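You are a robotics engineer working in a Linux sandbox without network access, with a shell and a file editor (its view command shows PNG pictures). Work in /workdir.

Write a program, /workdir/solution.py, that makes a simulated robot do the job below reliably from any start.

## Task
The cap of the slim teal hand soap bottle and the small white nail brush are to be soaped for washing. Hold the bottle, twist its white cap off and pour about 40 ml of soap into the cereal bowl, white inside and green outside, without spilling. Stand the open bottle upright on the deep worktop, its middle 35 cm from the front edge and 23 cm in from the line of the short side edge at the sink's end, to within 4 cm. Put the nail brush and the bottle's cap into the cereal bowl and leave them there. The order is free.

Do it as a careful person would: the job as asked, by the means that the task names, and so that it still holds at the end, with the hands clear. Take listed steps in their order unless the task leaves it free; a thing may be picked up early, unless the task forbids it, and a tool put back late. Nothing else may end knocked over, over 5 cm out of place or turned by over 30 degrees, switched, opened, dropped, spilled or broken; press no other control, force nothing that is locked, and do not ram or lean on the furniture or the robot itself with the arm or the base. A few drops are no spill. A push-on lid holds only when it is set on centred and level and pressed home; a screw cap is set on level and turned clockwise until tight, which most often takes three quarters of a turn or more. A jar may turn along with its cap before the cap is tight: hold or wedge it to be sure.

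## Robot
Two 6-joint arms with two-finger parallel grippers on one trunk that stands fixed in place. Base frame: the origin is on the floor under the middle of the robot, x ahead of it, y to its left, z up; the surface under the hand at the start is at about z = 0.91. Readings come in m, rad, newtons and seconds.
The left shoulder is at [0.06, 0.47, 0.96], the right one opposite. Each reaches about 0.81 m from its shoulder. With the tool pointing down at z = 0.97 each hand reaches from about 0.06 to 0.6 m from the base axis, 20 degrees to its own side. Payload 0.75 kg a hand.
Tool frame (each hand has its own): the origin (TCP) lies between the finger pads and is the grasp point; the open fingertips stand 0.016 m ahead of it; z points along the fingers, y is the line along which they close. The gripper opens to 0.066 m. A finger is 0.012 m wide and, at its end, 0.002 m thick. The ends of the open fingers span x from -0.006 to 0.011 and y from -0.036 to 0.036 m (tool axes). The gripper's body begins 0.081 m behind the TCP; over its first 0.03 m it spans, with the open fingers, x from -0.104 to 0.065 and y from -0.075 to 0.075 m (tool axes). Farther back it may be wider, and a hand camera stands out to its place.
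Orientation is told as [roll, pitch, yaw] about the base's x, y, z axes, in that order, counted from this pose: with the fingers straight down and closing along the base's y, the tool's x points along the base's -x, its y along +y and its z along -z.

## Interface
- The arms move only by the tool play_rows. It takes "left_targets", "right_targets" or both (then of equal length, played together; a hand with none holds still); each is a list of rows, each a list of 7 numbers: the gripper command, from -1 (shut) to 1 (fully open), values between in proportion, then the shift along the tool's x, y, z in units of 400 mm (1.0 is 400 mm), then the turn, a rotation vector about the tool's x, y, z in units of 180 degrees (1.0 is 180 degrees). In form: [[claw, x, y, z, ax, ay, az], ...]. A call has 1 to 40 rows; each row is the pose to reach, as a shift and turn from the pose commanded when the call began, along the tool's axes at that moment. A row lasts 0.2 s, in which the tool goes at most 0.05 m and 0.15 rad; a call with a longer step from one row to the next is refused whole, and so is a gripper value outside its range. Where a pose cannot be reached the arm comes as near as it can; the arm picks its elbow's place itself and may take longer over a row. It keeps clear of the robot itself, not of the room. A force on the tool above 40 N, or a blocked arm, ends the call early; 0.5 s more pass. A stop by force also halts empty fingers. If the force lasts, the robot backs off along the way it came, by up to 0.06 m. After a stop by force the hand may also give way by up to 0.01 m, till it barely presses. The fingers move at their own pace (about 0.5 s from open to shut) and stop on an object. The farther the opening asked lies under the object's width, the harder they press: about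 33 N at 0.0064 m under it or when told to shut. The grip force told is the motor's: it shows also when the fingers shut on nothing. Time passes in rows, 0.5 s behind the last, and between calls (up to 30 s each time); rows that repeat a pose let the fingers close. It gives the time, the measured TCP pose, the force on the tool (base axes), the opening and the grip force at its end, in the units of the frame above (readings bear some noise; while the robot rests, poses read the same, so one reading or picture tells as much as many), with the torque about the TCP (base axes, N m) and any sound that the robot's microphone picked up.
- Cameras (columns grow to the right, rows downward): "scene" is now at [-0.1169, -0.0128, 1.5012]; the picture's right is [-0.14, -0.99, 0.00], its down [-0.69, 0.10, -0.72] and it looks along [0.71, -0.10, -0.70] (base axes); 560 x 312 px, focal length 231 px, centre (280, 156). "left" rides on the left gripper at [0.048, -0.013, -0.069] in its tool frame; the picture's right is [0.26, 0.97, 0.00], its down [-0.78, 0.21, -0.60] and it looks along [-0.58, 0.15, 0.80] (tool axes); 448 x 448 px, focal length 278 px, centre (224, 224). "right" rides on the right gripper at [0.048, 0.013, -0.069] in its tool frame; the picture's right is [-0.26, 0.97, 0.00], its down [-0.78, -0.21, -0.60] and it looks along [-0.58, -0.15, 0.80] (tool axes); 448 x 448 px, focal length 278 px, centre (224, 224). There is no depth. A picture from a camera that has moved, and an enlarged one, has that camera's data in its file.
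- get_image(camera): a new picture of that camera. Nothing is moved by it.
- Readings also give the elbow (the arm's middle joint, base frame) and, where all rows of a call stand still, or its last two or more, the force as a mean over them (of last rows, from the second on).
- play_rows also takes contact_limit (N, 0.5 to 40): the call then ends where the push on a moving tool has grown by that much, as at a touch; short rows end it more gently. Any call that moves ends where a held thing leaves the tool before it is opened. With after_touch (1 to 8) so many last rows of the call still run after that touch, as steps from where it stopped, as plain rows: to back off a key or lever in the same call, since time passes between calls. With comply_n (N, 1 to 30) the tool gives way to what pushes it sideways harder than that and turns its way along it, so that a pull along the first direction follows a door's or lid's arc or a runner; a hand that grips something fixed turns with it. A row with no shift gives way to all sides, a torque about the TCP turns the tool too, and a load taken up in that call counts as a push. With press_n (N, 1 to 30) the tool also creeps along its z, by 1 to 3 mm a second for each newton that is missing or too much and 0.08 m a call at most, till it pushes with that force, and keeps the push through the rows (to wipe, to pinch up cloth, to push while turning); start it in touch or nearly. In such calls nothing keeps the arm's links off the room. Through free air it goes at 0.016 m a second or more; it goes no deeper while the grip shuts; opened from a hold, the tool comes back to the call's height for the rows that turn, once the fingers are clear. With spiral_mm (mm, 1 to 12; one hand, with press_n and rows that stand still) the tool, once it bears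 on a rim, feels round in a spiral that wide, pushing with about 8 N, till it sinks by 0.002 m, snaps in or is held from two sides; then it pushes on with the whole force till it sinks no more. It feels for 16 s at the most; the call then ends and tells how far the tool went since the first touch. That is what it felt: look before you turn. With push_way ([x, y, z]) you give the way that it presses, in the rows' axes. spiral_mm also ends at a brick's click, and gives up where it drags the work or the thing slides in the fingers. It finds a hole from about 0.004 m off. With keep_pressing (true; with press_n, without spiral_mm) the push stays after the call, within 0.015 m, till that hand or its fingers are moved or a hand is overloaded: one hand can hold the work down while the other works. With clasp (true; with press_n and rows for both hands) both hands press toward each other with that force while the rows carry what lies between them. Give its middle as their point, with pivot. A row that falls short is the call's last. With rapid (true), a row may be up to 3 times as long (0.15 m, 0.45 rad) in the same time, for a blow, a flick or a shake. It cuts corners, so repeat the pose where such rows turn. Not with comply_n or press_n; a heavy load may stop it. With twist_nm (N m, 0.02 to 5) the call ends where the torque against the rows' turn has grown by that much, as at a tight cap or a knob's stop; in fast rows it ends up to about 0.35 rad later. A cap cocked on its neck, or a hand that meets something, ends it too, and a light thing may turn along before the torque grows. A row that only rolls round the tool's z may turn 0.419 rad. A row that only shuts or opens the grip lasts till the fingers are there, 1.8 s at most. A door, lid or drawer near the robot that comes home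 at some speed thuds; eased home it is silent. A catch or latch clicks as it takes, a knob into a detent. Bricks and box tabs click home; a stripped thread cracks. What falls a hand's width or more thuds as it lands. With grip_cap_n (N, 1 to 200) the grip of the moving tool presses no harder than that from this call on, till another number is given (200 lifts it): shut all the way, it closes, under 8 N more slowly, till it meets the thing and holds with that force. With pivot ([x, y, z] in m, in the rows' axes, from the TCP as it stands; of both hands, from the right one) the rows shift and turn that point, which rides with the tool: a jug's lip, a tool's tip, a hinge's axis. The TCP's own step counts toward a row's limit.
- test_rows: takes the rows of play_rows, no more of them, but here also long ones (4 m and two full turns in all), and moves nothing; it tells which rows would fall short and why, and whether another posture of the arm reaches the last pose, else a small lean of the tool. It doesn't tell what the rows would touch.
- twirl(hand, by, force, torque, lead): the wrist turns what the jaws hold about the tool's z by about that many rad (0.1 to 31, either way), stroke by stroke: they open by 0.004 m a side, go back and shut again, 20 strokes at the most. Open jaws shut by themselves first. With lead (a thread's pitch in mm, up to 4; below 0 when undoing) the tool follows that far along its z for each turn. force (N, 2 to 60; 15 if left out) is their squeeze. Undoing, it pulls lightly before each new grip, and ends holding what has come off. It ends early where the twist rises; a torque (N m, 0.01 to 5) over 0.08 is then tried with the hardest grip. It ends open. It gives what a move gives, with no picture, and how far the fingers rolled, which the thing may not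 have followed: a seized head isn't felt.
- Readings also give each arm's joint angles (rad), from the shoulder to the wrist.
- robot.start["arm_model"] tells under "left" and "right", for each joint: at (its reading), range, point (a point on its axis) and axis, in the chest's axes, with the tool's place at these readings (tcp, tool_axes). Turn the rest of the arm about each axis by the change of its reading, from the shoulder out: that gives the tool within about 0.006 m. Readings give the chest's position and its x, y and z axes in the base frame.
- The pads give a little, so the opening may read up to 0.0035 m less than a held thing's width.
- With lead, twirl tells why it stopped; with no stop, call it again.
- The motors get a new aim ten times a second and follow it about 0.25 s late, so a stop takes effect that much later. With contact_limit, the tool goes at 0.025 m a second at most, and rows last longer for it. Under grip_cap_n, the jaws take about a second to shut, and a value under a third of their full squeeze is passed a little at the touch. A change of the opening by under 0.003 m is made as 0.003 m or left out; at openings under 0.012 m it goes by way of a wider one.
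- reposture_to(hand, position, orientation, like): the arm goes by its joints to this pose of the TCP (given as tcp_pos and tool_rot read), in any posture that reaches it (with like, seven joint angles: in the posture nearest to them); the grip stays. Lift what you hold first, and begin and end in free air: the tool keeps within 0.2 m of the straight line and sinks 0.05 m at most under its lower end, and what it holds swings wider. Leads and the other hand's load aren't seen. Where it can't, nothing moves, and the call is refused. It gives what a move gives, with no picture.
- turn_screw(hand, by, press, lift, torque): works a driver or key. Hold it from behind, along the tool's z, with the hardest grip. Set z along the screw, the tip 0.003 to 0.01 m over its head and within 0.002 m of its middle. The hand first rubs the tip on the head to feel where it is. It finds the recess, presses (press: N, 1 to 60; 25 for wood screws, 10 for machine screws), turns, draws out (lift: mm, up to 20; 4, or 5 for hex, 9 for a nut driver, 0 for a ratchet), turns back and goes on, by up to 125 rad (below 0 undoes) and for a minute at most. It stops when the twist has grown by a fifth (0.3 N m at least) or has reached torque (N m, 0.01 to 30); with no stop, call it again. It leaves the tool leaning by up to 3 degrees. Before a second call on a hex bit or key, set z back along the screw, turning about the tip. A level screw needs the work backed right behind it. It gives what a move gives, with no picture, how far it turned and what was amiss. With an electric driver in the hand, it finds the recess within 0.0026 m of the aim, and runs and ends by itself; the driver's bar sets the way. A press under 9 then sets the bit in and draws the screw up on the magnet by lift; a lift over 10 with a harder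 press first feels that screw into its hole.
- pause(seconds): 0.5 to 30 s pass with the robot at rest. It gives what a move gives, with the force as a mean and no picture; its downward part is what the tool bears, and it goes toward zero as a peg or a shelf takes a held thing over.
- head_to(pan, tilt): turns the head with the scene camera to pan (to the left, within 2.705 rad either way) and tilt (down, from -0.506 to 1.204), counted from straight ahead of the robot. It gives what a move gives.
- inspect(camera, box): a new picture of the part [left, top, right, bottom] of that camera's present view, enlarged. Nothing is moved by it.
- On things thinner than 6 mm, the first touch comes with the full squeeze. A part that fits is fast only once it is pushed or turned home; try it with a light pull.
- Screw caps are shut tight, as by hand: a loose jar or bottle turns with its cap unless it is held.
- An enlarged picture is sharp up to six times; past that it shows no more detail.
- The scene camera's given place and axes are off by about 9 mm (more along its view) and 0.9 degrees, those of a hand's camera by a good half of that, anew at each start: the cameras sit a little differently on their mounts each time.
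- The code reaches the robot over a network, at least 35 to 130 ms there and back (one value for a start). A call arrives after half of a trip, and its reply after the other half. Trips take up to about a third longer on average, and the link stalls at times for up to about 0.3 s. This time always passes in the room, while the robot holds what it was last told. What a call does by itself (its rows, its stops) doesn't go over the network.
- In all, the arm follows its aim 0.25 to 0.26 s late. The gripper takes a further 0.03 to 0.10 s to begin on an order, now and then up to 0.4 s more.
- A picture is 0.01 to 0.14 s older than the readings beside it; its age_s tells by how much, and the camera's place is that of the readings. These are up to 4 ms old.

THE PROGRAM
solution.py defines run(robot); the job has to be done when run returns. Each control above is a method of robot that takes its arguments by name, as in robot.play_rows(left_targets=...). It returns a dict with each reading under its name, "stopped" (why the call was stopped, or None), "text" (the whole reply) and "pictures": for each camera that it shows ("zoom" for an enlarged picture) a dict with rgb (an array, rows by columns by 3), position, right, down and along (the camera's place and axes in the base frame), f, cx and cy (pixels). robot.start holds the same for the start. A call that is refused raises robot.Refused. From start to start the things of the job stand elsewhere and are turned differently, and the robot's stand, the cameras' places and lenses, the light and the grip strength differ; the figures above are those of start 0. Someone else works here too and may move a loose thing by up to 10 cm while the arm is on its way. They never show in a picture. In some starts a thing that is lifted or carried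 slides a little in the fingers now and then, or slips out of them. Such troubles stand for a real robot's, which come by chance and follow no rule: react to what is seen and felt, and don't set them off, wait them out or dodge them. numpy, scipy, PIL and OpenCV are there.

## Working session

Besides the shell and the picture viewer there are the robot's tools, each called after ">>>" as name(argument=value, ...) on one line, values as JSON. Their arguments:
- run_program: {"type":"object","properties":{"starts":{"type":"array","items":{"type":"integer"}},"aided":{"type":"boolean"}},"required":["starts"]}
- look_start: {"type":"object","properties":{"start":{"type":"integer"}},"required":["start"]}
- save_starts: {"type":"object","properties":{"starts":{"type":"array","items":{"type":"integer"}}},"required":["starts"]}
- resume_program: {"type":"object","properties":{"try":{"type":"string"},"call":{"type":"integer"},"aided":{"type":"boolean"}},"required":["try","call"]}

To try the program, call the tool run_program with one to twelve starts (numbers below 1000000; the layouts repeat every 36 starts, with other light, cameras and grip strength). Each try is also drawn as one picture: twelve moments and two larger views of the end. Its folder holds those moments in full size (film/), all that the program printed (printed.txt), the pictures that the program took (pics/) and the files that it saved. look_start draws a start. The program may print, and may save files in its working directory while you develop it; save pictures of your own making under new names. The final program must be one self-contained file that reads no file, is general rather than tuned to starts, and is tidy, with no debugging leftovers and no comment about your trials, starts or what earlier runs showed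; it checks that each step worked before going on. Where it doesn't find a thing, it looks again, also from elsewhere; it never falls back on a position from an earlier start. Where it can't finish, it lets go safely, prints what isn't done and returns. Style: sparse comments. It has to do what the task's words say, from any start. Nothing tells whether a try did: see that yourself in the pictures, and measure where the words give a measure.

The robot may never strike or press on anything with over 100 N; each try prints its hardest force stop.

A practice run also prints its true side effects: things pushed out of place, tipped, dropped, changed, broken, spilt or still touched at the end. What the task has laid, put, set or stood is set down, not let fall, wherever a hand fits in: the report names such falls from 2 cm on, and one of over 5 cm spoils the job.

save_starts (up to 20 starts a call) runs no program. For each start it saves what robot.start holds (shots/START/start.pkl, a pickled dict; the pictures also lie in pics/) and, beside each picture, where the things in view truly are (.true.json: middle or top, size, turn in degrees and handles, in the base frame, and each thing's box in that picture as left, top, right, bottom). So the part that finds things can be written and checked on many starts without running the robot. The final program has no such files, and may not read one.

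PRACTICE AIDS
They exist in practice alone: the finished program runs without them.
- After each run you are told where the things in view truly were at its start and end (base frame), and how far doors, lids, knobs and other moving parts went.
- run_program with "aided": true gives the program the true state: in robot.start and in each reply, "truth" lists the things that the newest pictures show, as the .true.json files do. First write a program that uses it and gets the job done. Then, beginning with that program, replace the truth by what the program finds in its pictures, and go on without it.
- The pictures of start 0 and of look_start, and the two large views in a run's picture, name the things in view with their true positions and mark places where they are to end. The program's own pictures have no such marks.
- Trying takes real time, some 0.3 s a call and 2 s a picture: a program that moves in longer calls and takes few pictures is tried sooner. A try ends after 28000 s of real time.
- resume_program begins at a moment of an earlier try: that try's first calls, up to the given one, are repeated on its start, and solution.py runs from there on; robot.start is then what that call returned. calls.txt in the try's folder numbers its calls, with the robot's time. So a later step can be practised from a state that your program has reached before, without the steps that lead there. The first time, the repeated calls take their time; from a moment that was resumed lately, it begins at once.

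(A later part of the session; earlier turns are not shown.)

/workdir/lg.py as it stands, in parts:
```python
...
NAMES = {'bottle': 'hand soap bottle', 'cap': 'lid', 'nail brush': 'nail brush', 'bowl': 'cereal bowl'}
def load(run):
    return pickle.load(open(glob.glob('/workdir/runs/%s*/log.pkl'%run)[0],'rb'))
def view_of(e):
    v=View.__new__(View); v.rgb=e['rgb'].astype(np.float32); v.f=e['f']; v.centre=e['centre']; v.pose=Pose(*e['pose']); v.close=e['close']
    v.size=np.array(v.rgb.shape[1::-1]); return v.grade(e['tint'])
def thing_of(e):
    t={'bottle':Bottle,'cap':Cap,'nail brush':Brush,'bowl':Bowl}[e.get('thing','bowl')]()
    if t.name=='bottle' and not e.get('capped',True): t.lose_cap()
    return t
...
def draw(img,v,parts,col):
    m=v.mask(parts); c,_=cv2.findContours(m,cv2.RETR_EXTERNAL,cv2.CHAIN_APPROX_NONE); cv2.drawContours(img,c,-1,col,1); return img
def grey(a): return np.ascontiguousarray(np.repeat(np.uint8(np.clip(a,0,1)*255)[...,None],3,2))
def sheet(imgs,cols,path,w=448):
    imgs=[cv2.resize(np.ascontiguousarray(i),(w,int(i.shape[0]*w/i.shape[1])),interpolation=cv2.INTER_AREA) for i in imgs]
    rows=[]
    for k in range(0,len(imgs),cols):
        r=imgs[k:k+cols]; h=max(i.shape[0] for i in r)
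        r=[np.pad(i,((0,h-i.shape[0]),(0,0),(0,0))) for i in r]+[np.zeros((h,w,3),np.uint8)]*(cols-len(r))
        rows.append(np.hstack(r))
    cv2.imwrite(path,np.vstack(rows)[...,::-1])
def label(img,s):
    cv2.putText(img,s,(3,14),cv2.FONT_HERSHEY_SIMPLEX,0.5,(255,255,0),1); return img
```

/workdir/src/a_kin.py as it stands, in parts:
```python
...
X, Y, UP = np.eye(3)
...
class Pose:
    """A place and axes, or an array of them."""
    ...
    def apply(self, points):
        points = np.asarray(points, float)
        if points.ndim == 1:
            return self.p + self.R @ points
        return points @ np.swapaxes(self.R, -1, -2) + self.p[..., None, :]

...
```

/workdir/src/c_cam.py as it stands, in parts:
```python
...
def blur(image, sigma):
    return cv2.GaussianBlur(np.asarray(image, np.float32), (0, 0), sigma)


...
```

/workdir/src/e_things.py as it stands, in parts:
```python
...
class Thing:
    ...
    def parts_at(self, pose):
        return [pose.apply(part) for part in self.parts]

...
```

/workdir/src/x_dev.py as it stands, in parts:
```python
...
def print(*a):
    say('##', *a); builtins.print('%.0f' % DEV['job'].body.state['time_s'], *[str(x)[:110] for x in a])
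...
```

```bash
cd /workdir; for s in 0 1 3 5 10 13 19 21 24 26 28; do echo "== $s: $(grep -h 'style' runs/022_start$s/dev.txt | head -1 | cut -c13-)"; grep "gauge\|ran at" runs/022_start$s/dev.txt | awk '{ if ($0 ~ /ran at/) printf "| "; else { n=NF; if ($(n-4)>0) printf "%s@%s ", $(n-4), $(n-2)} } END {print ""}'; done; grep -h '!!\|MOVED\|width' runs/022_start*/dev.txt | cut -c1-200 | head -50
```

```text
== 0:    style [ 1.146 -1.     0.09   0.012]
1.2@87.0 4.0@87.5 7.4@88.7 10.5@89.2 10.0@89.9 10.0@91.1 11.4@91.9 17.1@92.9 26.6@93.4 29.4@93.4 35.7@93.9 | 44.0@77.8 
== 1:    style [ 1.11  -1.     0.09   0.012]
1.3@86.8 5.2@87.6 8.7@88.7 10.0@89.5 10.0@90.1 13.0@91.1 22.0@91.6 26.9@92.1 35.6@92.7 | 37.8@76.7 
== 3:    style [ 1.369 -1.     0.09   0.012]
2.6@82.6 7.2@83.2 10.0@84.4 10.0@84.5 10.0@85.5 10.0@86.1 | 18.0@70.4 17.8@85.1 16.8@85.8 19.4@86.7 26.9@86.8 30.7@87.1 31.8@87.6 34.9@87.9 40.5@88.0 | 46.1@71.8 
== 5:    style [ 0.935 -1.     0.09   0.024]
1.8@86.8 5.0@87.7 8.8@88.4 10.0@89.0 10.0@89.9 15.5@90.6 18.2@91.1 26.8@92.0 31.2@92.4 | 40.3@76.4 
== 10:    style [-1.38   1.     0.09   0.024]
1.5@45.0 1.5@60.2 1.5@60.7 1.5@61.7 1.5@62.3 1.5@63.4 1.5@63.9 1.5@64.9 1.5@65.4 1.5@66.3 1.5@67.3 1.5@67.8 1.5@68.8 1.5@69.4 1.5@70.1 1.5@70.9 1.5@71.9 1.5@72.8 1.5@73.2 1.5@74.5 1.5@74.9 1.5@76.2 1.5@76.5 1.5@77.4 1.5@78.0 1.5@79.1 1.4@79.9 1.4@80.8 1.5@81.6 1.5@81.8 1.5@83.0 2.5@83.9 4.7@84.7 7.4@85.4 10.3@86.0 12.9@86.7 17.9@87.7 25.5@88.4 30.8@88.4 37.5@88.8 | 43.7@72.8 
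== 13:    style [ 0.78  -1.     0.09   0.012]
2.1@45.0 1.8@60.0 1.9@60.7 1.9@61.7 1.9@62.3 1.9@63.2 1.7@64.0 1.7@65.0 1.7@65.5 1.7@66.5 1.7@67.0 1.6@68.0 1.5@68.5 1.5@69.4 1.7@70.4 1.6@70.9 1.8@71.8 1.7@72.7 1.8@73.6 1.9@74.4 1.9@75.3 1.7@75.8 1.7@76.8 1.8@77.6 1.7@78.6 1.9@79.3 1.8@80.1 1.7@80.6 1.7@81.9 2.1@82.2 3.5@83.3 6.5@84.0 9.3@85.0 10.0@85.5 14.6@86.3 21.1@87.0 27.4@87.6 33.8@87.7 | 43.5@71.9 
== 19:    style [-1.451  1.     0.09   0.012]
1.3@84.1 3.8@84.7 6.9@85.6 9.7@86.1 10.0@87.2 10.0@88.2 10.0@89.0 | 22.5@72.5 24.2@87.8 29.4@87.9 32.1@88.5 35.0@88.5 36.9@88.9 | 34.7@72.7 35.6@89.1 36.7@89.1 42.7@89.9 | 41.2@73.2 
== 21:    style [-1.155  1.     0.09   0.012]
3.0@85.2 6.1@85.9 9.6@86.8 10.0@87.6 10.0@88.5 14.2@89.3 20.3@89.5 28.9@90.5 30.3@90.7 38.5@90.8 | 43.4@75.4 
== 24:    style [ 0.862 -1.     0.09   0.012]
3.1@85.7 6.4@86.2 10.1@87.1 10.0@87.6 10.0@88.6 15.0@89.3 23.0@89.6 29.0@90.6 34.8@91.0 | 42.4@75.0 
== 26:    style [-1.323  1.     0.09   0.024]
0.1@44.9 0.1@59.9 0.1@61.8 0.1@63.3 0.1@64.9 0.1@66.9 0.1@68.1 0.1@69.6 0.1@71.0 0.1@72.9 0.1@74.3 0.1@75.6 0.1@77.1 0.1@78.6 0.1@80.4 0.1@81.7 0.1@83.3 0.1@84.6 2.8@86.3 7.9@86.9 10.0@87.9 11.7@88.5 20.2@89.4 24.8@89.6 32.7@90.4 | 37.1@73.8 
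== 28:    style [-1.382  1.     0.09   0.012]
1.2@45.0 1.3@60.3 1.2@60.7 1.2@61.6 1.2@62.6 1.2@63.2 1.2@63.9 1.2@65.0 1.3@65.6 1.2@66.3 1.2@67.4 1.2@67.9 1.2@68.7 1.2@69.7 1.2@70.2 1.2@71.0 1.2@71.9 1.3@72.8 1.2@73.7 1.2@74.2 1.2@75.2 1.2@76.0 1.1@77.0 1.2@77.4 1.2@78.4 1.2@79.4 1.2@80.3 1.2@80.7 1.2@81.4 1.2@82.5 1.2@83.1 1.2@83.7 1.2@84.5 1.2@85.2 2.0@86.1 4.8@87.0 8.8@87.9 10.0@88.7 10.0@89.7 11.8@90.1 21.8@91.1 25.2@91.7 34.0@92.0 | 46.5@76.0 
[269 348.0]    MOVED cap [0.355, -0.146, 0.925] -> [0.358, -0.147, 0.925] yaw 96.0 100.0 tilt 0
[245 287.1]    MOVED cap [0.378, -0.143, 0.925] -> [0.381, -0.139, 0.925] yaw 176.0 176.0 tilt 0
[ 73  92.5]    MOVED cap [0.534, -0.012, 1.096] -> [0.537, -0.01, 1.068] yaw 175.0 175.0 tilt 0
[ 94 123.3]    width right bottle 0.0292 -> 0.0269
[ 69  86.8]    MOVED bowl [0.429, -0.211, 0.944] -> [0.499, -0.232, 0.944] yaw 31.0 33.0 tilt 0
[ 74  90.5]    MOVED bowl [0.499, -0.232, 0.944] -> [0.493, -0.236, 0.952] yaw 33.0 68.0 tilt 16
[ 82  97.2]    MOVED bowl [0.493, -0.236, 0.952] -> [0.487, -0.245, 0.944] yaw 68.0 80.0 tilt 0
[208 202.5]    width right bottle 0.0281 -> 0.0271
[ 76  95.7]    MOVED cap [0.618, 0.107, 1.096] -> [0.621, 0.102, 1.068] yaw 112.0 112.0 tilt 0
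[240 278.4]    MOVED cap [0.426, -0.243, 0.925] -> [0.437, -0.246, 0.925] yaw -73.0 -71.0 tilt 0
[230 281.1]    MOVED nail brush [0.436, 0.257, 0.929] -> [0.443, 0.32, 0.929] yaw -152.0 -147.0 tilt 0
[265 300.6]    MOVED cap [0.401, 0.031, 0.929] -> [0.396, 0.036, 0.931] yaw 135.0 138.0 tilt 27
[ 70  91.0]    MOVED cap [0.594, -0.136, 1.095] -> [0.595, -0.135, 1.068] yaw 61.0 61.0 tilt 0
```

```bash
cd /workdir; sed -n '5,60p' runs/022_start11/dev.txt | cut -c1-150
```

```text
[ 23  22.0]    zero left [ 0.7  0.   0.  -2.1 -1.3  1.2] mount [ 1.9  2.7 -1.5]
[ 37  42.7]    zero right [ 0.1 -0.  -0.  -0.1  0.4 -4.1] mount [ 1.7 -1.   1.5]
[ 42  52.2]    spot bowl hand OK score 0.77 share 0.99 shift [-7. -7.] err [0. 1.] yaw 0
[ 42  52.2]    head shift [ 5.   3.3 -3.6] corner [ 0.302 -0.279  0.91 ] err [2. 3.] yaw 0
[ 42  52.2] > uncap
[ 43  52.2]    spot bowl head OK score 0.77 share 0.95 shift [ 1. -0.] err [3. 3.] yaw 0
[ 44  52.2]    spot bottle head OK score 0.89 share 0.95 shift [-1.  0.] err [0. 3.] yaw -1
[ 44  52.2] > pick bottle left 
[ 47  59.6]    spot bottle hand OK score 0.71 share 0.95 shift [ 4. -1.] err [4. 2.] yaw -2
[ 48  60.7]    grip left 0.066 0.066 lag [-0. -1.  6.]
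[ 51  64.6]    spot bottle head OK score 0.89 share 0.90 shift [-3.  0.] err [0. 3.] yaw 0
[ 54  67.7]    spot bottle head OK score 0.87 share 0.86 shift [-3.  1.] err [1. 3.] yaw -2
[ 59  72.9]    grip left 0.0 0.0288 lag [-1.  0. -7.]
[ 61  74.0]    held bottle off (tool axes) [-7. -3. -0.] tilt true/own 1 2 w 0.0288
[ 62  74.0] > set_aside bottle  
[ 62  74.0] > put_down bottle 0.96
[ 64  83.4]    down 28.0 lag [-1.5 -1.6 -5.1]
[ 65  83.4]    held bottle off (tool axes) [-6. -0. -3.] tilt true/own 1 1 w 0.0288
[ 70  88.1]    down -7.0 lag [ 1.8  0.4 12.1]
[ 71  90.5]    grip left 0.066 0.0658 lag [ 1.  0. 10.]
[ 73  92.5]    left bottle [0.537, -0.01, 0.991] yaw 175.0 tilt 0 meant [ 0.537 -0.009  0.91 ]
[ 73  92.5]    MOVED cap [0.534, -0.012, 1.096] -> [0.537, -0.01, 1.068] yaw 175.0 175.0 tilt 0
[ 73  92.5]    spot bottle head no score 0.44 share 0.58 shift [2. 3.] err [3. 4.] yaw 3
[ 77  99.1]    spot bottle head OK score 0.90 share 0.90 shift [2. 3.] err [1. 4.] yaw -1
[ 77  99.1] > pick bottle right 
[ 79 104.4]    spot bottle hand OK score 0.69 share 0.98 shift [-2. -3.] err [-2.  0.] yaw -1
[ 80 105.5]    grip right 0.066 0.066 lag [-1.  1.  4.]
[ 83 109.0]    spot bottle head OK score 0.73 share 0.87 shift [4. 3.] err [2. 4.] yaw -4
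[ 86 111.6]    spot bottle head no score 0.45 share 0.55 shift [41.  4.] err [40.  4.] yaw 13
[ 87 111.6]    spot bottle hand OK score 0.46 share 0.71 shift [ 3. -0.] err [1. 0.] yaw 4
[ 90 115.4]    grip right 0.0 0.0285 lag [ 0.  2. -2.]
[ 92 116.5]    held bottle off (tool axes) [28.  1. 14.] tilt true/own 1 0 w 0.0292
[ 94 123.3]    width right bottle 0.0292 -> 0.0269
[ 99 127.7]    grip left 0.054 0.0538 lag [-3.  1.  1.]
[101 131.1]    held bottle off (tool axes) [35. -1. 19.] tilt true/own 17 22 w 0.0268
[104 131.9]    cap shift [ -6.6   3.8 -17.5] share 1.00 err [-7.  4. 18.]
[106 133.9]    cap shift [-3.3 -1.5 -1.6] share 0.81 err [-10.   2.  17.]
[109 138.3]    grip left 0.0 0.0 lag [-0. -2. -1.]
[109 138.3] ## Trouble in unscrewing the cap: the fingers didn't shut well on the cap
[110 140.0]    grip left 0.054 0.054 lag [ 0. -1. -1.]
[111 141.7] > uncap
[117 151.0]    grip left 0.054 0.054 lag [ 1. -0.  2.]
[124 157.0]    cap shift [ -6.9   2.2 -18.2] share 1.00 err [-7.  3. 18.]
[126 159.0]    cap shift [-3.3  0.2 -1.4] share 0.70 err [-10.   3.  16.]
[129 163.9]    grip left 0.0 0.0 lag [ 1. -1. -2.]
[129 163.9] ## Trouble in unscrewing the cap: the fingers didn't shut well on the cap
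[130 166.1]    grip left 0.054 0.054 lag [ 0. -0. -2.]
[131 167.7] > uncap
[137 177.0]    grip left 0.054 0.054 lag [-1.  1.  2.]
[142 181.3]    cap shift [ -7.5   1.5 -13.1] share 0.96 err [-7.  1. 24.]
[145 184.1]    cap shift [-2.9 -0.1 -4.3] share 0.71 err [-10.   1.  19.]
[148 188.4]    grip left 0.0 0.0 lag [ 1. -1. -1.]
[148 188.4] ## Trouble in unscrewing the cap: the fingers didn't shut well on the cap
[149 190.0]    grip left 0.054 0.0537 lag [ 1. -1. -1.]
[150 191.5] > uncap
[156 200.8]    grip left 0.054 0.0537 lag [1. 1. 2.]
```

```bash
cd /workdir; sed -n '8,45p' runs/022_start13/dev.txt | cut -c1-150; grep -v gauge runs/022_start13/dev.txt | sed -n '46,130p' | grep ">\|##\|left\b.*meant" | cut -c1-150
```

```text
[ 39  43.3]    zero right [-1.1 -0.1 -0.1  2.8 -1.2 -1.9] mount [-2.  -1.1  8.3]
[ 44  54.0]    spot bowl hand OK score 0.74 share 1.00 shift [-9. -1.] err [-4. -1.] yaw 0
[ 47  60.8]    spot bowl hand OK score 0.81 share 1.00 shift [-0.  1.] err [5. 1.] yaw 0
[ 47  60.8]    head shift [-0.2  2.5 -2.7] corner [ 0.303 -0.334  0.91 ] err [ 2. -0.] yaw 0
[ 47  60.8] > uncap
[ 48  60.8]    spot bowl head OK score 0.90 share 1.00 shift [-0.  0.] err [ 1. -0.] yaw 0
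[ 50  60.8]    spot bottle head no score 0.66 share 0.91 shift [52. -7.] err [ 5. -0.] yaw -5
[ 51  60.8]    spot bottle head no score 0.65 share 0.95 shift [-60.   8.] err [14. -1.] yaw -25
[ 52  60.8]    spot bottle head no score 0.64 share 0.92 shift [-59.   4.] err [15. -1.] yaw -24
[ 55  64.7]    spot bottle head no score 0.66 share 0.90 shift [52. -7.] err [ 5. -0.] yaw -0
[ 56  64.7]    spot bottle head no score 0.65 share 0.94 shift [-60.   8.] err [15. -1.] yaw -25
[ 57  64.7]    spot bottle head no score 0.64 share 0.90 shift [-60.   5.] err [14. -1.] yaw -24
[ 61  73.5]    spot bottle hand OK score 0.48 share 0.99 shift [-1.  1.] err [-4.  0.] yaw 0
[ 61  73.5] > pick bottle right 
[ 64  81.4]    spot bottle hand no score 0.32 share 0.61 shift [15. -1.] err [11. -1.] yaw -36
[ 65  82.5]    grip right 0.066 0.066 lag [-1.  1.  5.]
[ 69  86.8]    MOVED bowl [0.429, -0.211, 0.944] -> [0.499, -0.232, 0.944] yaw 31.0 33.0 tilt 0
[ 69  86.8]    spot bottle head no score 0.88 share 0.91 shift [ 9. -1.] err [ 5. -0.] yaw -1
[ 70  86.8]    spot bottle hand OK score 0.36 share 0.77 shift [ 9. -1.] err [ 5. -0.] yaw 1
[ 74  90.5]    MOVED bowl [0.499, -0.232, 0.944] -> [0.493, -0.236, 0.952] yaw 33.0 68.0 tilt 16
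[ 74  90.5]    spot bottle head no score 0.87 share 0.89 shift [ 9. -1.] err [ 5. -0.] yaw -0
[ 75  90.5]    spot bottle hand OK score 0.36 share 0.69 shift [9. 2.] err [6. 2.] yaw 3
[ 80  96.0]    grip right 0.0 0.0286 lag [ 0. -1. -3.]
[ 82  97.2]    held bottle off (tool axes) [-3.  6. -1.] tilt true/own 1 1 w 0.0286
[ 82  97.2]    MOVED bowl [0.493, -0.236, 0.952] -> [0.487, -0.245, 0.944] yaw 68.0 80.0 tilt 0
[ 89 106.3]    grip left 0.054 0.054 lag [-2. -0. -2.]
[ 94 111.3]    cap shift [  0.5 -14.8  -4.5] share 1.00 err [ 2. -4. -2.]
[ 97 114.0]    cap shift [ 0.3 -0.2  0.9] share 1.00 err [ 1. -4. -0.]
[100 118.2]    grip left 0.0 0.0252 lag [ 0. -0. -0.]
[102 122.7]    grip left 0.042 0.0422 lag [-0. -0.  1.]
[104 127.3]    grip left 0.0 0.0256 lag [-0. -0. -0.]
[106 131.9]    grip left 0.042 0.0416 lag [-1. -0.  1.]
[109 136.8]    grip left 0.0 0.0252 lag [ 1.  0. -1.]
[113 142.7]    held cap off (tool axes) [-0.  2. -2.] tilt true/own 23 23 w 0.0252
[113 142.7] > pour
[116 151.1]    held bottle off (tool axes) [-3. -2. -6.] tilt true/own 2 1 w 0.0286
[116 151.1]    spot bowl head no score -0.02 share 0.98 shift [ 59. -35.] err [ 2. -1.] yaw 0
[118 151.1]    spot bowl head OK score 0.81 share 0.97 shift [-7.  4.] err [ 3. -1.] yaw 0
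[208 202.5]    width right bottle 0.0281 -> 0.0271
[209 204.6] > stand_bottle
[211 204.6] > set_aside bottle  
[211 204.6] > put_down bottle 0.90
[219 217.2] > sink cap
[220 217.2]    left bottle [0.705, -0.276, 0.991] yaw -133.0 tilt 0 meant [ 0.713 -0.274  0.91 ]
[222 217.2] > set_aside cap  
[222 217.2] > put_down cap 0.28
[233 237.3]    left cap [0.367, 0.147, 0.917] yaw -150.0 tilt 0 meant [0.363 0.146 0.91 ]
[233 237.3] > pick cap right 
[257 271.9]    left cap [0.497, -0.245, 0.925] yaw 161.0 tilt 0 meant [ 0.502 -0.245  0.932]
[257 271.9] > stand_bottle
[260 271.9] ## Trouble in standing the bottle in its place: no hand has a way to finish with the bottle
[260 271.9] > stand_bottle
[263 271.9] ## Trouble in standing the bottle in its place: no hand has a way to finish with the bottle
[263 271.9] > sink nail brush
[266 271.9] > pick nail brush right 
[289 303.3]    left nail brush [0.476, -0.261, 0.947] yaw -40.0 tilt 33 meant [ 0.489 -0.267  0.944]
[289 303.3] > stand_bottle
[299 308.0] ## Trouble in standing the bottle in its place: no hand has a way to finish with the bottle
[299 308.0] > stand_bottle
[301 308.0] ## Trouble in standing the bottle in its place: no hand has a way to finish with the bottle
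[301 308.0] > stand_bottle
[303 308.0] ## Trouble in standing the bottle in its place: no hand has a way to finish with the bottle
[303 308.0] ## Not done: standing the bottle in its place
```

View /workdir/runs/022_start13/film.png

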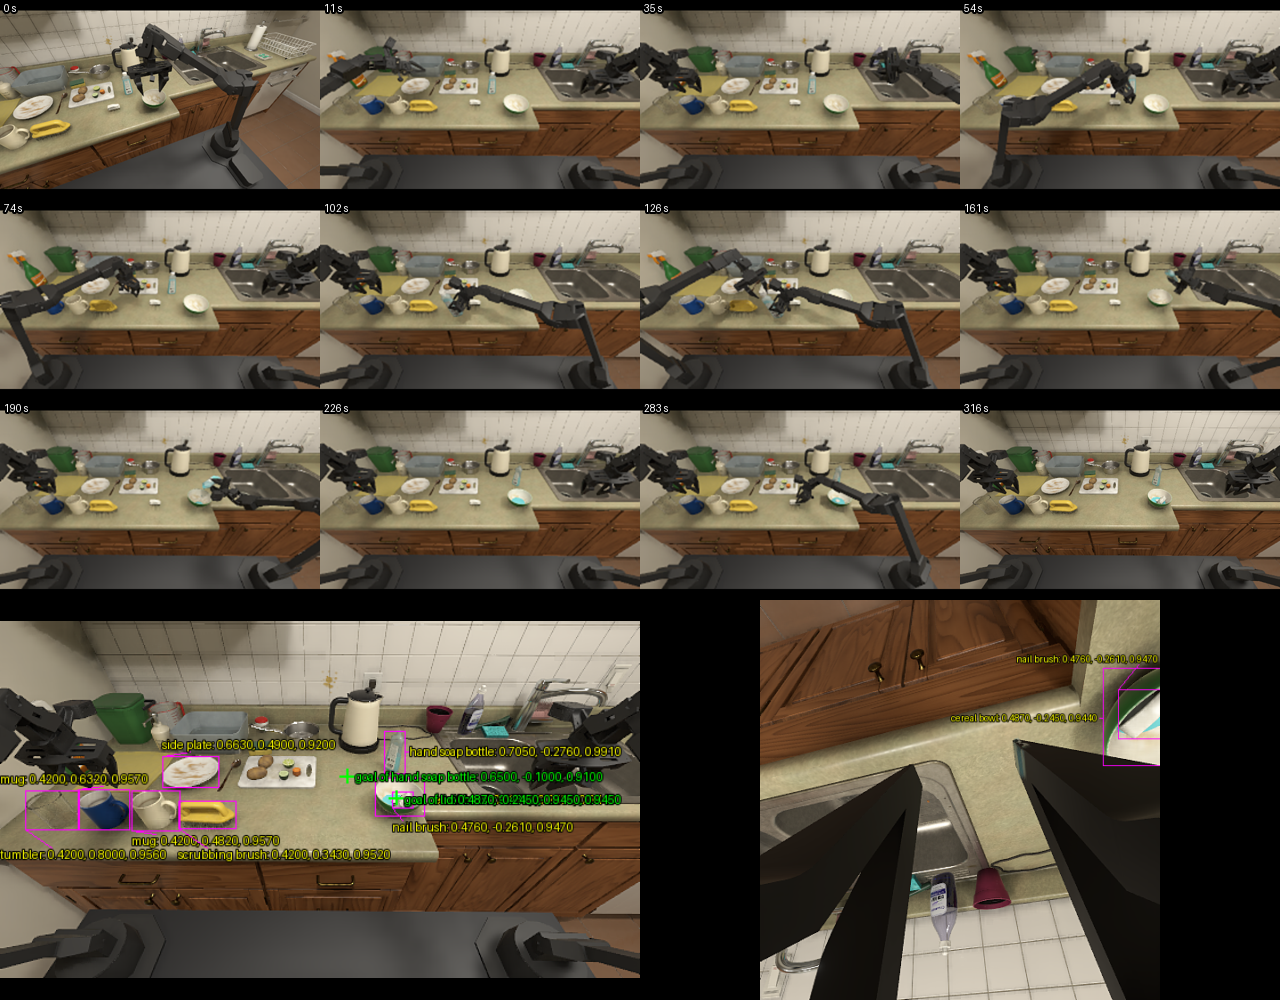

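```bash
cd /workdir; for s in 19 21; do echo == $s; grep -v gauge runs/022_start$s/dev.txt | grep ">\|##\|left\b.*meant\|brush\|corner" | cut -c1-150 | head -42; done; grep -n "" runs/022_start26/dev.txt | grep -v gauge | sed -n '/sink nail/,$p' | cut -c1-140 | head -50
```

```text
== 19
[  2   1.5] > prepare
[ 12   5.7]    spot nail brush head OK score 0.80 share 0.71 shift [-0.  1.] err [3. 8.] yaw 1
[ 45  60.3]    head shift [11.   1.  -1.1] corner [ 0.258 -0.227  0.91 ] err [6. 1.] yaw 0
[ 45  60.3] > uncap
[ 47  60.3] > pick bottle left 
[ 96 133.6] > pour
[190 209.9] > stand_bottle
[192 209.9]    spot nail brush head no score 0.50 share 0.59 shift [-2.  1.] err [-0. -2.] yaw 0
[194 209.9]    spot nail brush head OK score 0.62 share 0.51 shift [-4.  3.] err [240. 156.] yaw 36
[194 209.9] > put_down bottle 1.00
[210 239.8]    left bottle [0.603, 0.008, 0.991] yaw -21.0 tilt 0 meant [0.608 0.003 0.91 ]
[210 239.8] > sink cap
[213 239.8]    spot nail brush head OK score 0.63 share 0.51 shift [0. 0.] err [240. 156.] yaw 35
[224 255.6]    left cap [0.458, -0.139, 0.925] yaw 11.0 tilt 0 meant [ 0.466 -0.144  0.93 ]
[224 255.6] > sink nail brush
[227 255.6]    spot nail brush head OK score 0.64 share 0.49 shift [ 0. -0.] err [240. 156.] yaw 35
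[227 255.6] ## Trouble in putting the nail brush in the bowl: no hand has a way to take the nail brush
[227 255.6] > sink nail brush
[230 255.6]    spot nail brush head OK score 0.63 share 0.51 shift [-0.  0.] err [240. 156.] yaw 35
[230 255.6] ## Trouble in putting the nail brush in the bowl: no hand has a way to take the nail brush
[230 255.6] > sink nail brush
[233 255.6]    spot nail brush head OK score 0.64 share 0.51 shift [ 0. -0.] err [240. 156.] yaw 36
[233 255.6] ## Trouble in putting the nail brush in the bowl: no hand has a way to take the nail brush
[233 255.6] > sink nail brush
[236 255.6]    spot nail brush head OK score 0.63 share 0.49 shift [-0.  0.] err [240. 156.] yaw 35
[236 255.6] ## Trouble in putting the nail brush in the bowl: no hand has a way to take the nail brush
[236 255.6] > sink nail brush
[239 255.6]    spot nail brush head OK score 0.63 share 0.48 shift [ 0. -0.] err [240. 156.] yaw 36
[239 255.6] ## Trouble in putting the nail brush in the bowl: no hand has a way to take the nail brush
[240 265.6] ## Not done: putting the nail brush in the bowl
[242 265.6] END poured 41.170724868774414 goal [0.608 0.003 0.91 ] {'hand soap bottle': ([0.603, 0.008, 0.991], 0), 'cereal bowl': ([0.446, -0.144, 0.
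== 21
[  2   1.5] > prepare
[ 12   5.5]    spot nail brush head OK score 0.77 share 0.76 shift [1. 1.] err [-2. -0.] yaw 1
[ 45  59.0]    head shift [-0.4 -5.   5.3] corner [ 0.258 -0.03   0.91 ] err [6. 1.] yaw 0
[ 45  59.0] > uncap
[ 47  59.0] > pick bottle left 
[ 65  78.9] > set_aside bottle  
[ 65  78.9] > put_down bottle 0.95
[ 76  95.7]    left bottle [0.621, 0.102, 0.991] yaw 112.0 tilt 0 meant [0.633 0.1   0.91 ]
[ 76  95.7]    MOVED cap [0.618, 0.107, 1.096] -> [0.621, 0.102, 1.068] yaw 112.0 112.0 tilt 0
[ 76  95.7] > pick bottle left 
[120 159.0] > pour
[198 228.5] > sink cap
[200 228.5]    spot nail brush head no score 0.36 share 0.49 shift [-1.  0.] err [4. 0.] yaw 3
[202 228.5]    spot nail brush head OK score 0.63 share 0.59 shift [ 28. -16.] err [61. 79.] yaw -36
[202 228.5] > set_aside cap  
[202 228.5] ## Trouble in putting the cap in the bowl: there is no place to put the cap down
[202 228.5] > sink cap
[204 228.5]    spot nail brush head OK score 0.63 share 0.56 shift [0. 0.] err [61. 79.] yaw -36
[204 228.5] > set_aside cap  
[204 228.5] ## Trouble in putting the cap in the bowl: there is no place to put the cap down
[204 228.5] > stand_bottle
[206 228.5]    spot nail brush head no score 0.63 share 0.40 shift [-24.  21.] err [ 38. 100.] yaw 63
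[208 228.5]    spot nail brush head no score 0.63 share 0.40 shift [5. 8.] err [ 39. 100.] yaw 57
[209 228.5]    spot nail brush head OK score 0.63 share 0.57 shift [ 28. -16.] err [61. 79.] yaw -36
[209 228.5] > set_aside bottle  
[209 228.5] > put_down bottle 0.91
[216 249.0] > sink nail brush
[217 249.0]    left bottle [0.344, 0.311, 0.991] yaw 113.0 tilt 0 meant [0.353 0.31  0.91 ]
[219 249.0]    spot nail brush head no score 0.32 share 0.41 shift [-22.  22.] err [ 39. 101.] yaw 56
[221 249.0]    spot nail brush head OK score 0.77 share 0.77 shift [1. 1.] err [ 5. -0.] yaw 0
[221 249.0] > pick nail brush left 
[227 261.2]    spot nail brush hand OK score 0.89 share 0.94 shift [ 8. -1.] err [13. -1.] yaw 0
[231 264.1]    spot nail brush hand OK score 0.83 share 0.71 shift [-0.  0.] err [13. -1.] yaw -1
[235 268.3]    held nail brush off (tool axes) [11.  9.  2.] tilt true/own 0 0 w 0.0268
[238 276.6]    held nail brush off (tool axes) [ -7. -10.  -5.] tilt true/own 1 0 w 0.0268
[244 283.6]    left nail brush [0.384, 0.091, 0.941] yaw 44.0 tilt 11 meant [0.398 0.089 0.93 ]
[244 283.6] > stand_bottle
[246 283.6] > pick bottle left 
[260 300.0] > put_down bottle 1.00
[270 317.1]    left bottle [0.597, 0.201, 0.991] yaw 137.0 tilt 0 meant [0.608 0.2   0.91 ]
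[270 317.1] > sink cap
[272 317.1] > set_aside cap  
94:[223 264.9] > sink nail brush
95:[224 264.9]    spot bowl head OK score 0.87 share 1.00 shift [-1.  1.] err [ 5. -0.] yaw 0
96:[225 264.9]    spot bottle head OK score 0.85 share 0.89 shift [-0. -0.] err [4. 1.] yaw -5
97:[226 264.9]    spot nail brush head OK score 0.84 share 0.89 shift [0. 0.] err [7. 3.] yaw -0
98:[226 264.9] > pick nail brush left 
99:[228 275.6]    grip left 0.054 0.0539 lag [-3.  1.  2.]
100:[230 281.1]    MOVED nail brush [0.436, 0.257, 0.929] -> [0.443, 0.32, 0.929] yaw -152.0 -147.0 tilt 0
101:[230 281.1]    spot nail brush hand no score 0.00 share 0.00 shift [ 12. -12.] err [ 12. -72.] yaw -5
102:[231 281.1]    spot nail brush head OK score 0.64 share 0.87 shift [20. 72.] err [20. 12.] yaw -1
103:[231 281.1] ## Trouble in putting the nail brush in the bowl: the nail brush isn't where it was
104:[232 282.2] > sink nail brush
105:[233 282.2]    spot bowl head OK score 0.97 share 1.00 shift [-1.  0.] err [4. 0.] yaw 0
106:[234 282.2]    spot bottle head OK score 0.85 share 0.90 shift [0. 0.] err [4. 1.] yaw -1
107:[235 282.2]    spot nail brush head no score 0.35 share 0.19 shift [-22.  34.] err [-22. -26.] yaw 21
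108:[237 282.2]    spot nail brush head OK score 0.64 share 0.86 shift [5. 3.] err [20. 12.] yaw -1
109:[237 282.2] > pick nail brush left 
110:[238 285.2]    grip left 0.054 0.0539 lag [ 1. -2.  3.]
111:[240 286.6]    spot nail brush hand no score 0.66 share 0.61 shift [-20. -15.] err [ 1. -3.] yaw 0
112:[241 286.6]    spot nail brush head no score 0.25 share 0.00 shift [-32.  -8.] err [-12.   4.] yaw 12
113:[241 286.6] ## Trouble in putting the nail brush in the bowl: the nail brush isn't where it was
114:[242 287.7] > sink nail brush
115:[243 287.7]    spot bowl head OK score 0.97 share 1.00 shift [0. 0.] err [4. 0.] yaw 0
116:[244 287.7]    spot bottle head OK score 0.85 share 0.89 shift [-0. -0.] err [4. 1.] yaw -1
117:[245 287.7]    spot nail brush head no score 0.25 share 0.00 shift [-32.  -8.] err [-12.   4.] yaw 12
118:[247 287.7]    spot nail brush head no score 0.43 share 0.46 shift [ 3. -2.] err [167. -39.] yaw -35
119:[248 287.7]    spot nail brush head no score 0.42 share 0.51 shift [-3.  6.] err [145. -17.] yaw 60
120:[249 287.7]    spot nail brush head no score 0.40 share 0.29 shift [-4.  4.] err [301. 114.] yaw -63
121:[250 287.7]    spot nail brush head no score 0.40 share 0.28 shift [-12.  16.] err [301. 112.] yaw -62
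122:[253 294.8]    spot nail brush head OK score 0.82 share 0.88 shift [0. 3.] err [7. 4.] yaw -1
123:[253 294.8] > pick nail brush left 
124:[254 297.4]    grip left 0.054 0.0539 lag [-0.  1.  4.]
125:[256 303.2]    spot nail brush hand OK score 0.75 share 0.69 shift [-5. -7.] err [ 2. -3.] yaw 0
126:[259 305.5]    spot nail brush hand OK score 0.58 share 0.56 shift [-0. -0.] err [ 1. -3.] yaw 1
127:[261 308.2]    grip left 0.0 0.0269 lag [ 1.  2. -1.]
128:[263 309.4]    held nail brush off (tool axes) [-0. -4. -2.] tilt true/own 0 0 w 0.0269
129:[268 316.5]    held nail brush off (tool axes) [ 1. -1. -5.] tilt true/own 29 29 w 0.0269
130:[268 316.5]    rim hand True share 0.33 err [ 2. -3.] yaw 0
131:[271 321.2]    grip left 0.036 0.036 lag [-1. -1.  2.]
132:[273 323.0]    left nail brush [0.589, 0.015, 0.937] yaw 175.0 tilt 70 meant [ 0.612 -0.008  0.957]
133:[276 330.9] END poured 37.13945770263672 goal [0.655 0.147 0.91 ] {'hand soap bottle': ([0.656, 0.148, 0.991], 0), 'cereal bowl': ([0.58
```

```bash
cd /workdir; cat > t28.py <<'E'
from lg import *
out=[]
for run in sys.argv[2:]:
    for e in load(run):
        if e['kind']=='held' and e['thing']=='bottle' and e['close']==(sys.argv[1]=='hand'):
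            v=view_of(e); t=thing_of(e); T=Pose(*e['tool']); P=T*Pose(*e['hold']); x=e['truth'][NAMES['bottle']]
            d=(np.array(x['centre'])-P.apply(.081*UP))@T.R*1000
            img=draw(e['rgb'].copy(),v,t.parts_at(P),(255,0,0))
            out.append(label(img,'%s %d %s %s'%(run[9:],e['n'],e['tag'],np.round(d))))
print(len(out)); sheet(out[:24],6,'v/a.png',320)
E
python3 t28.py hand 022_start0 022_start11 022_start5
```

```text
20
```

View /workdir/v/a.png

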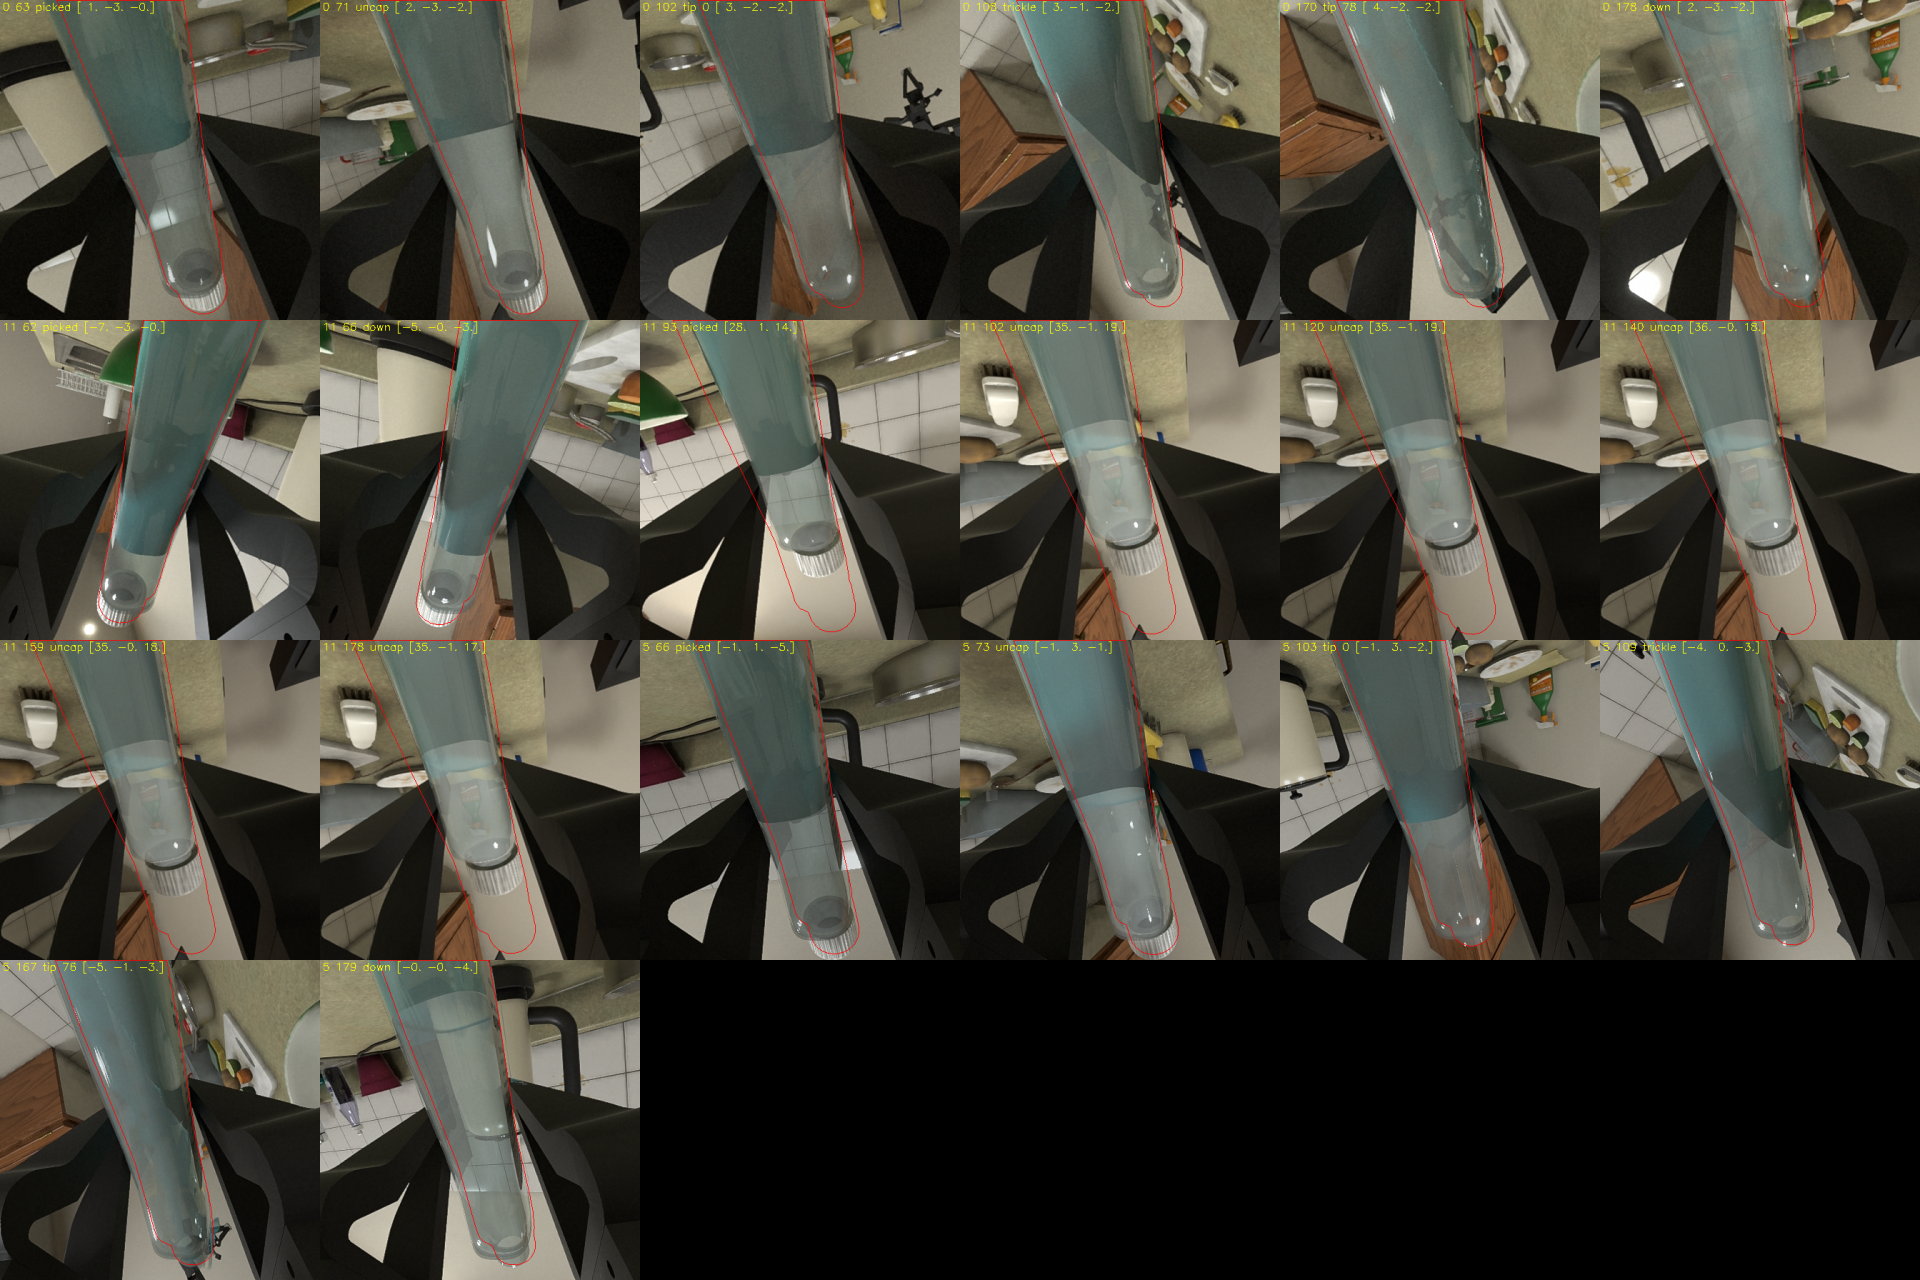

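```bash
cd /workdir; python3 t28.py head 022_start0 022_start11 022_start10 022_start13; sed -i 's/sheet(out\[:24\],6,.v\/a.png.,320)/sheet(out[:24],6 if sys.argv[1]=="hand" else 4,"v\/a.png",320 if sys.argv[1]=="hand" else 440)/' t28.py;  python3 t28.py head 022_start0 022_start11 022_start10 022_start13
```

```text
26
26
```

View /workdir/v/a.png

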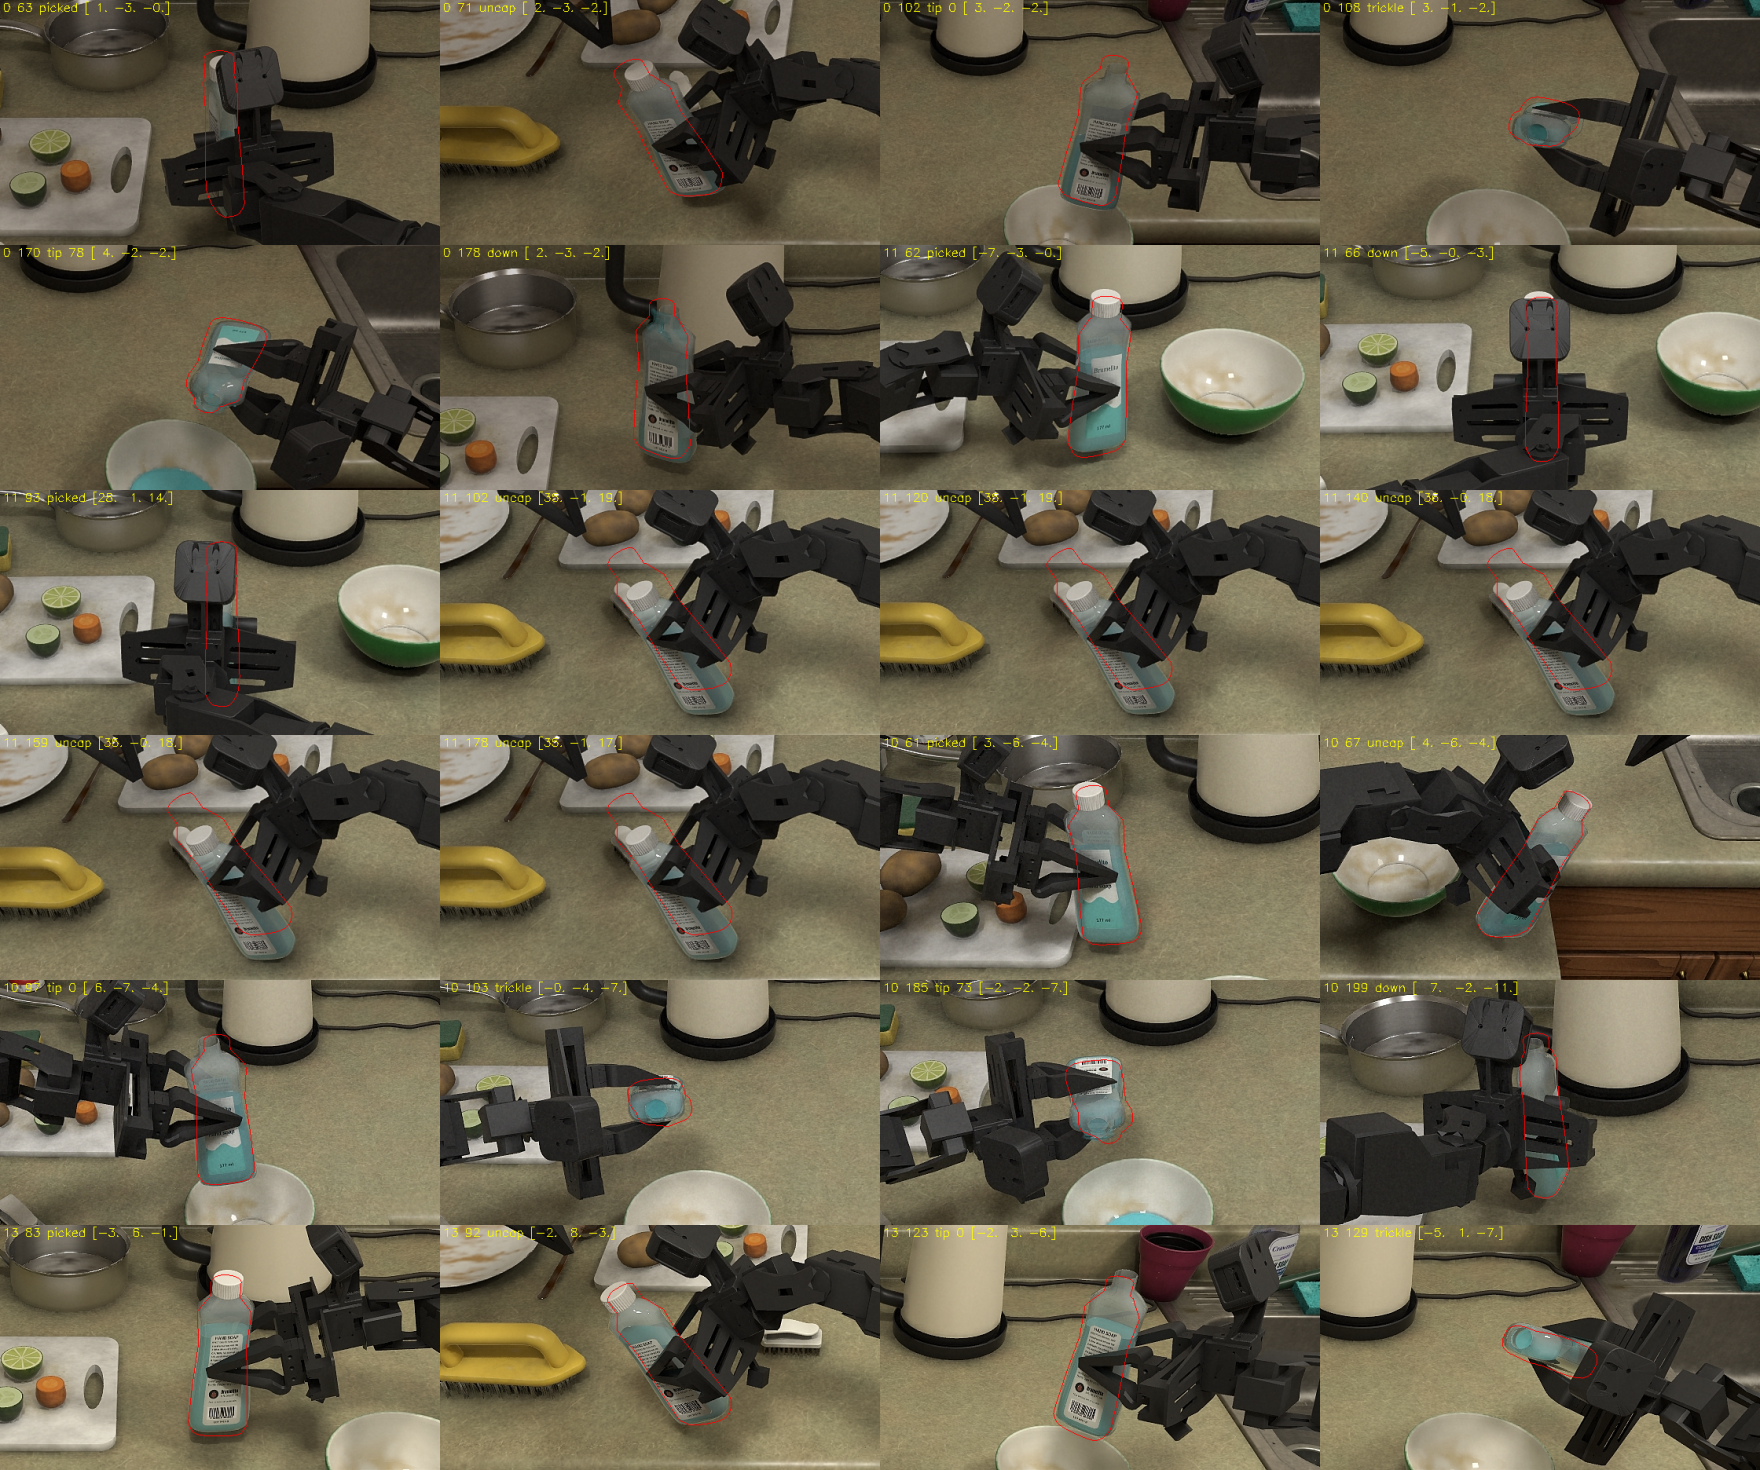

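```bash
cd /workdir; cat > t29.py <<'E'
from lg import *
out=[]
E=[e for s in (0,1,3,5,10,11,13,19,21,24,26,28) for e in load('022_start%d/'%s if 0 else '022_start%d'%s)[:0]]
import os
def ld(run): return pickle.load(open('/workdir/runs/%s/log.pkl'%run,'rb'))
H=[]
for s in (0,1,3,5,10,11,13,19,21,24,26,28):
    H+=[dict(e,run=s) for e in ld('022_start%d'%s) if e['kind']=='held']
pickle.dump(H,open('held22.pkl','wb'))
B=[e for e in H if e['thing']=='bottle' and e['close']]
print(len(B))
for e in B[1::9]:
    v=view_of(e)
    out+=[label(e['rgb'].copy(),'%d %s'%(e['run'],e['tag'])),grey(0.3+v.blue-v.red),grey(v.clear*np.tanh(np.sqrt((cv2.Sobel(blur(v.hues,1),-1,1,0)**2+cv2.Sobel(blur(v.hues,1),-1,0,1)**2).sum(2))/0.8))]
sheet(out,6,'v/a.png',300)
E
python3 t29.py; sed -i "s#glob.glob('/workdir/runs/%s\*/log.pkl'%run)\[0\]#'/workdir/runs/%s/log.pkl'%run#" lg.py; grep -n "def load" -A1 lg.py
```

```text
83
6:def load(run):
7-    return pickle.load(open('/workdir/runs/%s/log.pkl'%run,'rb'))
```

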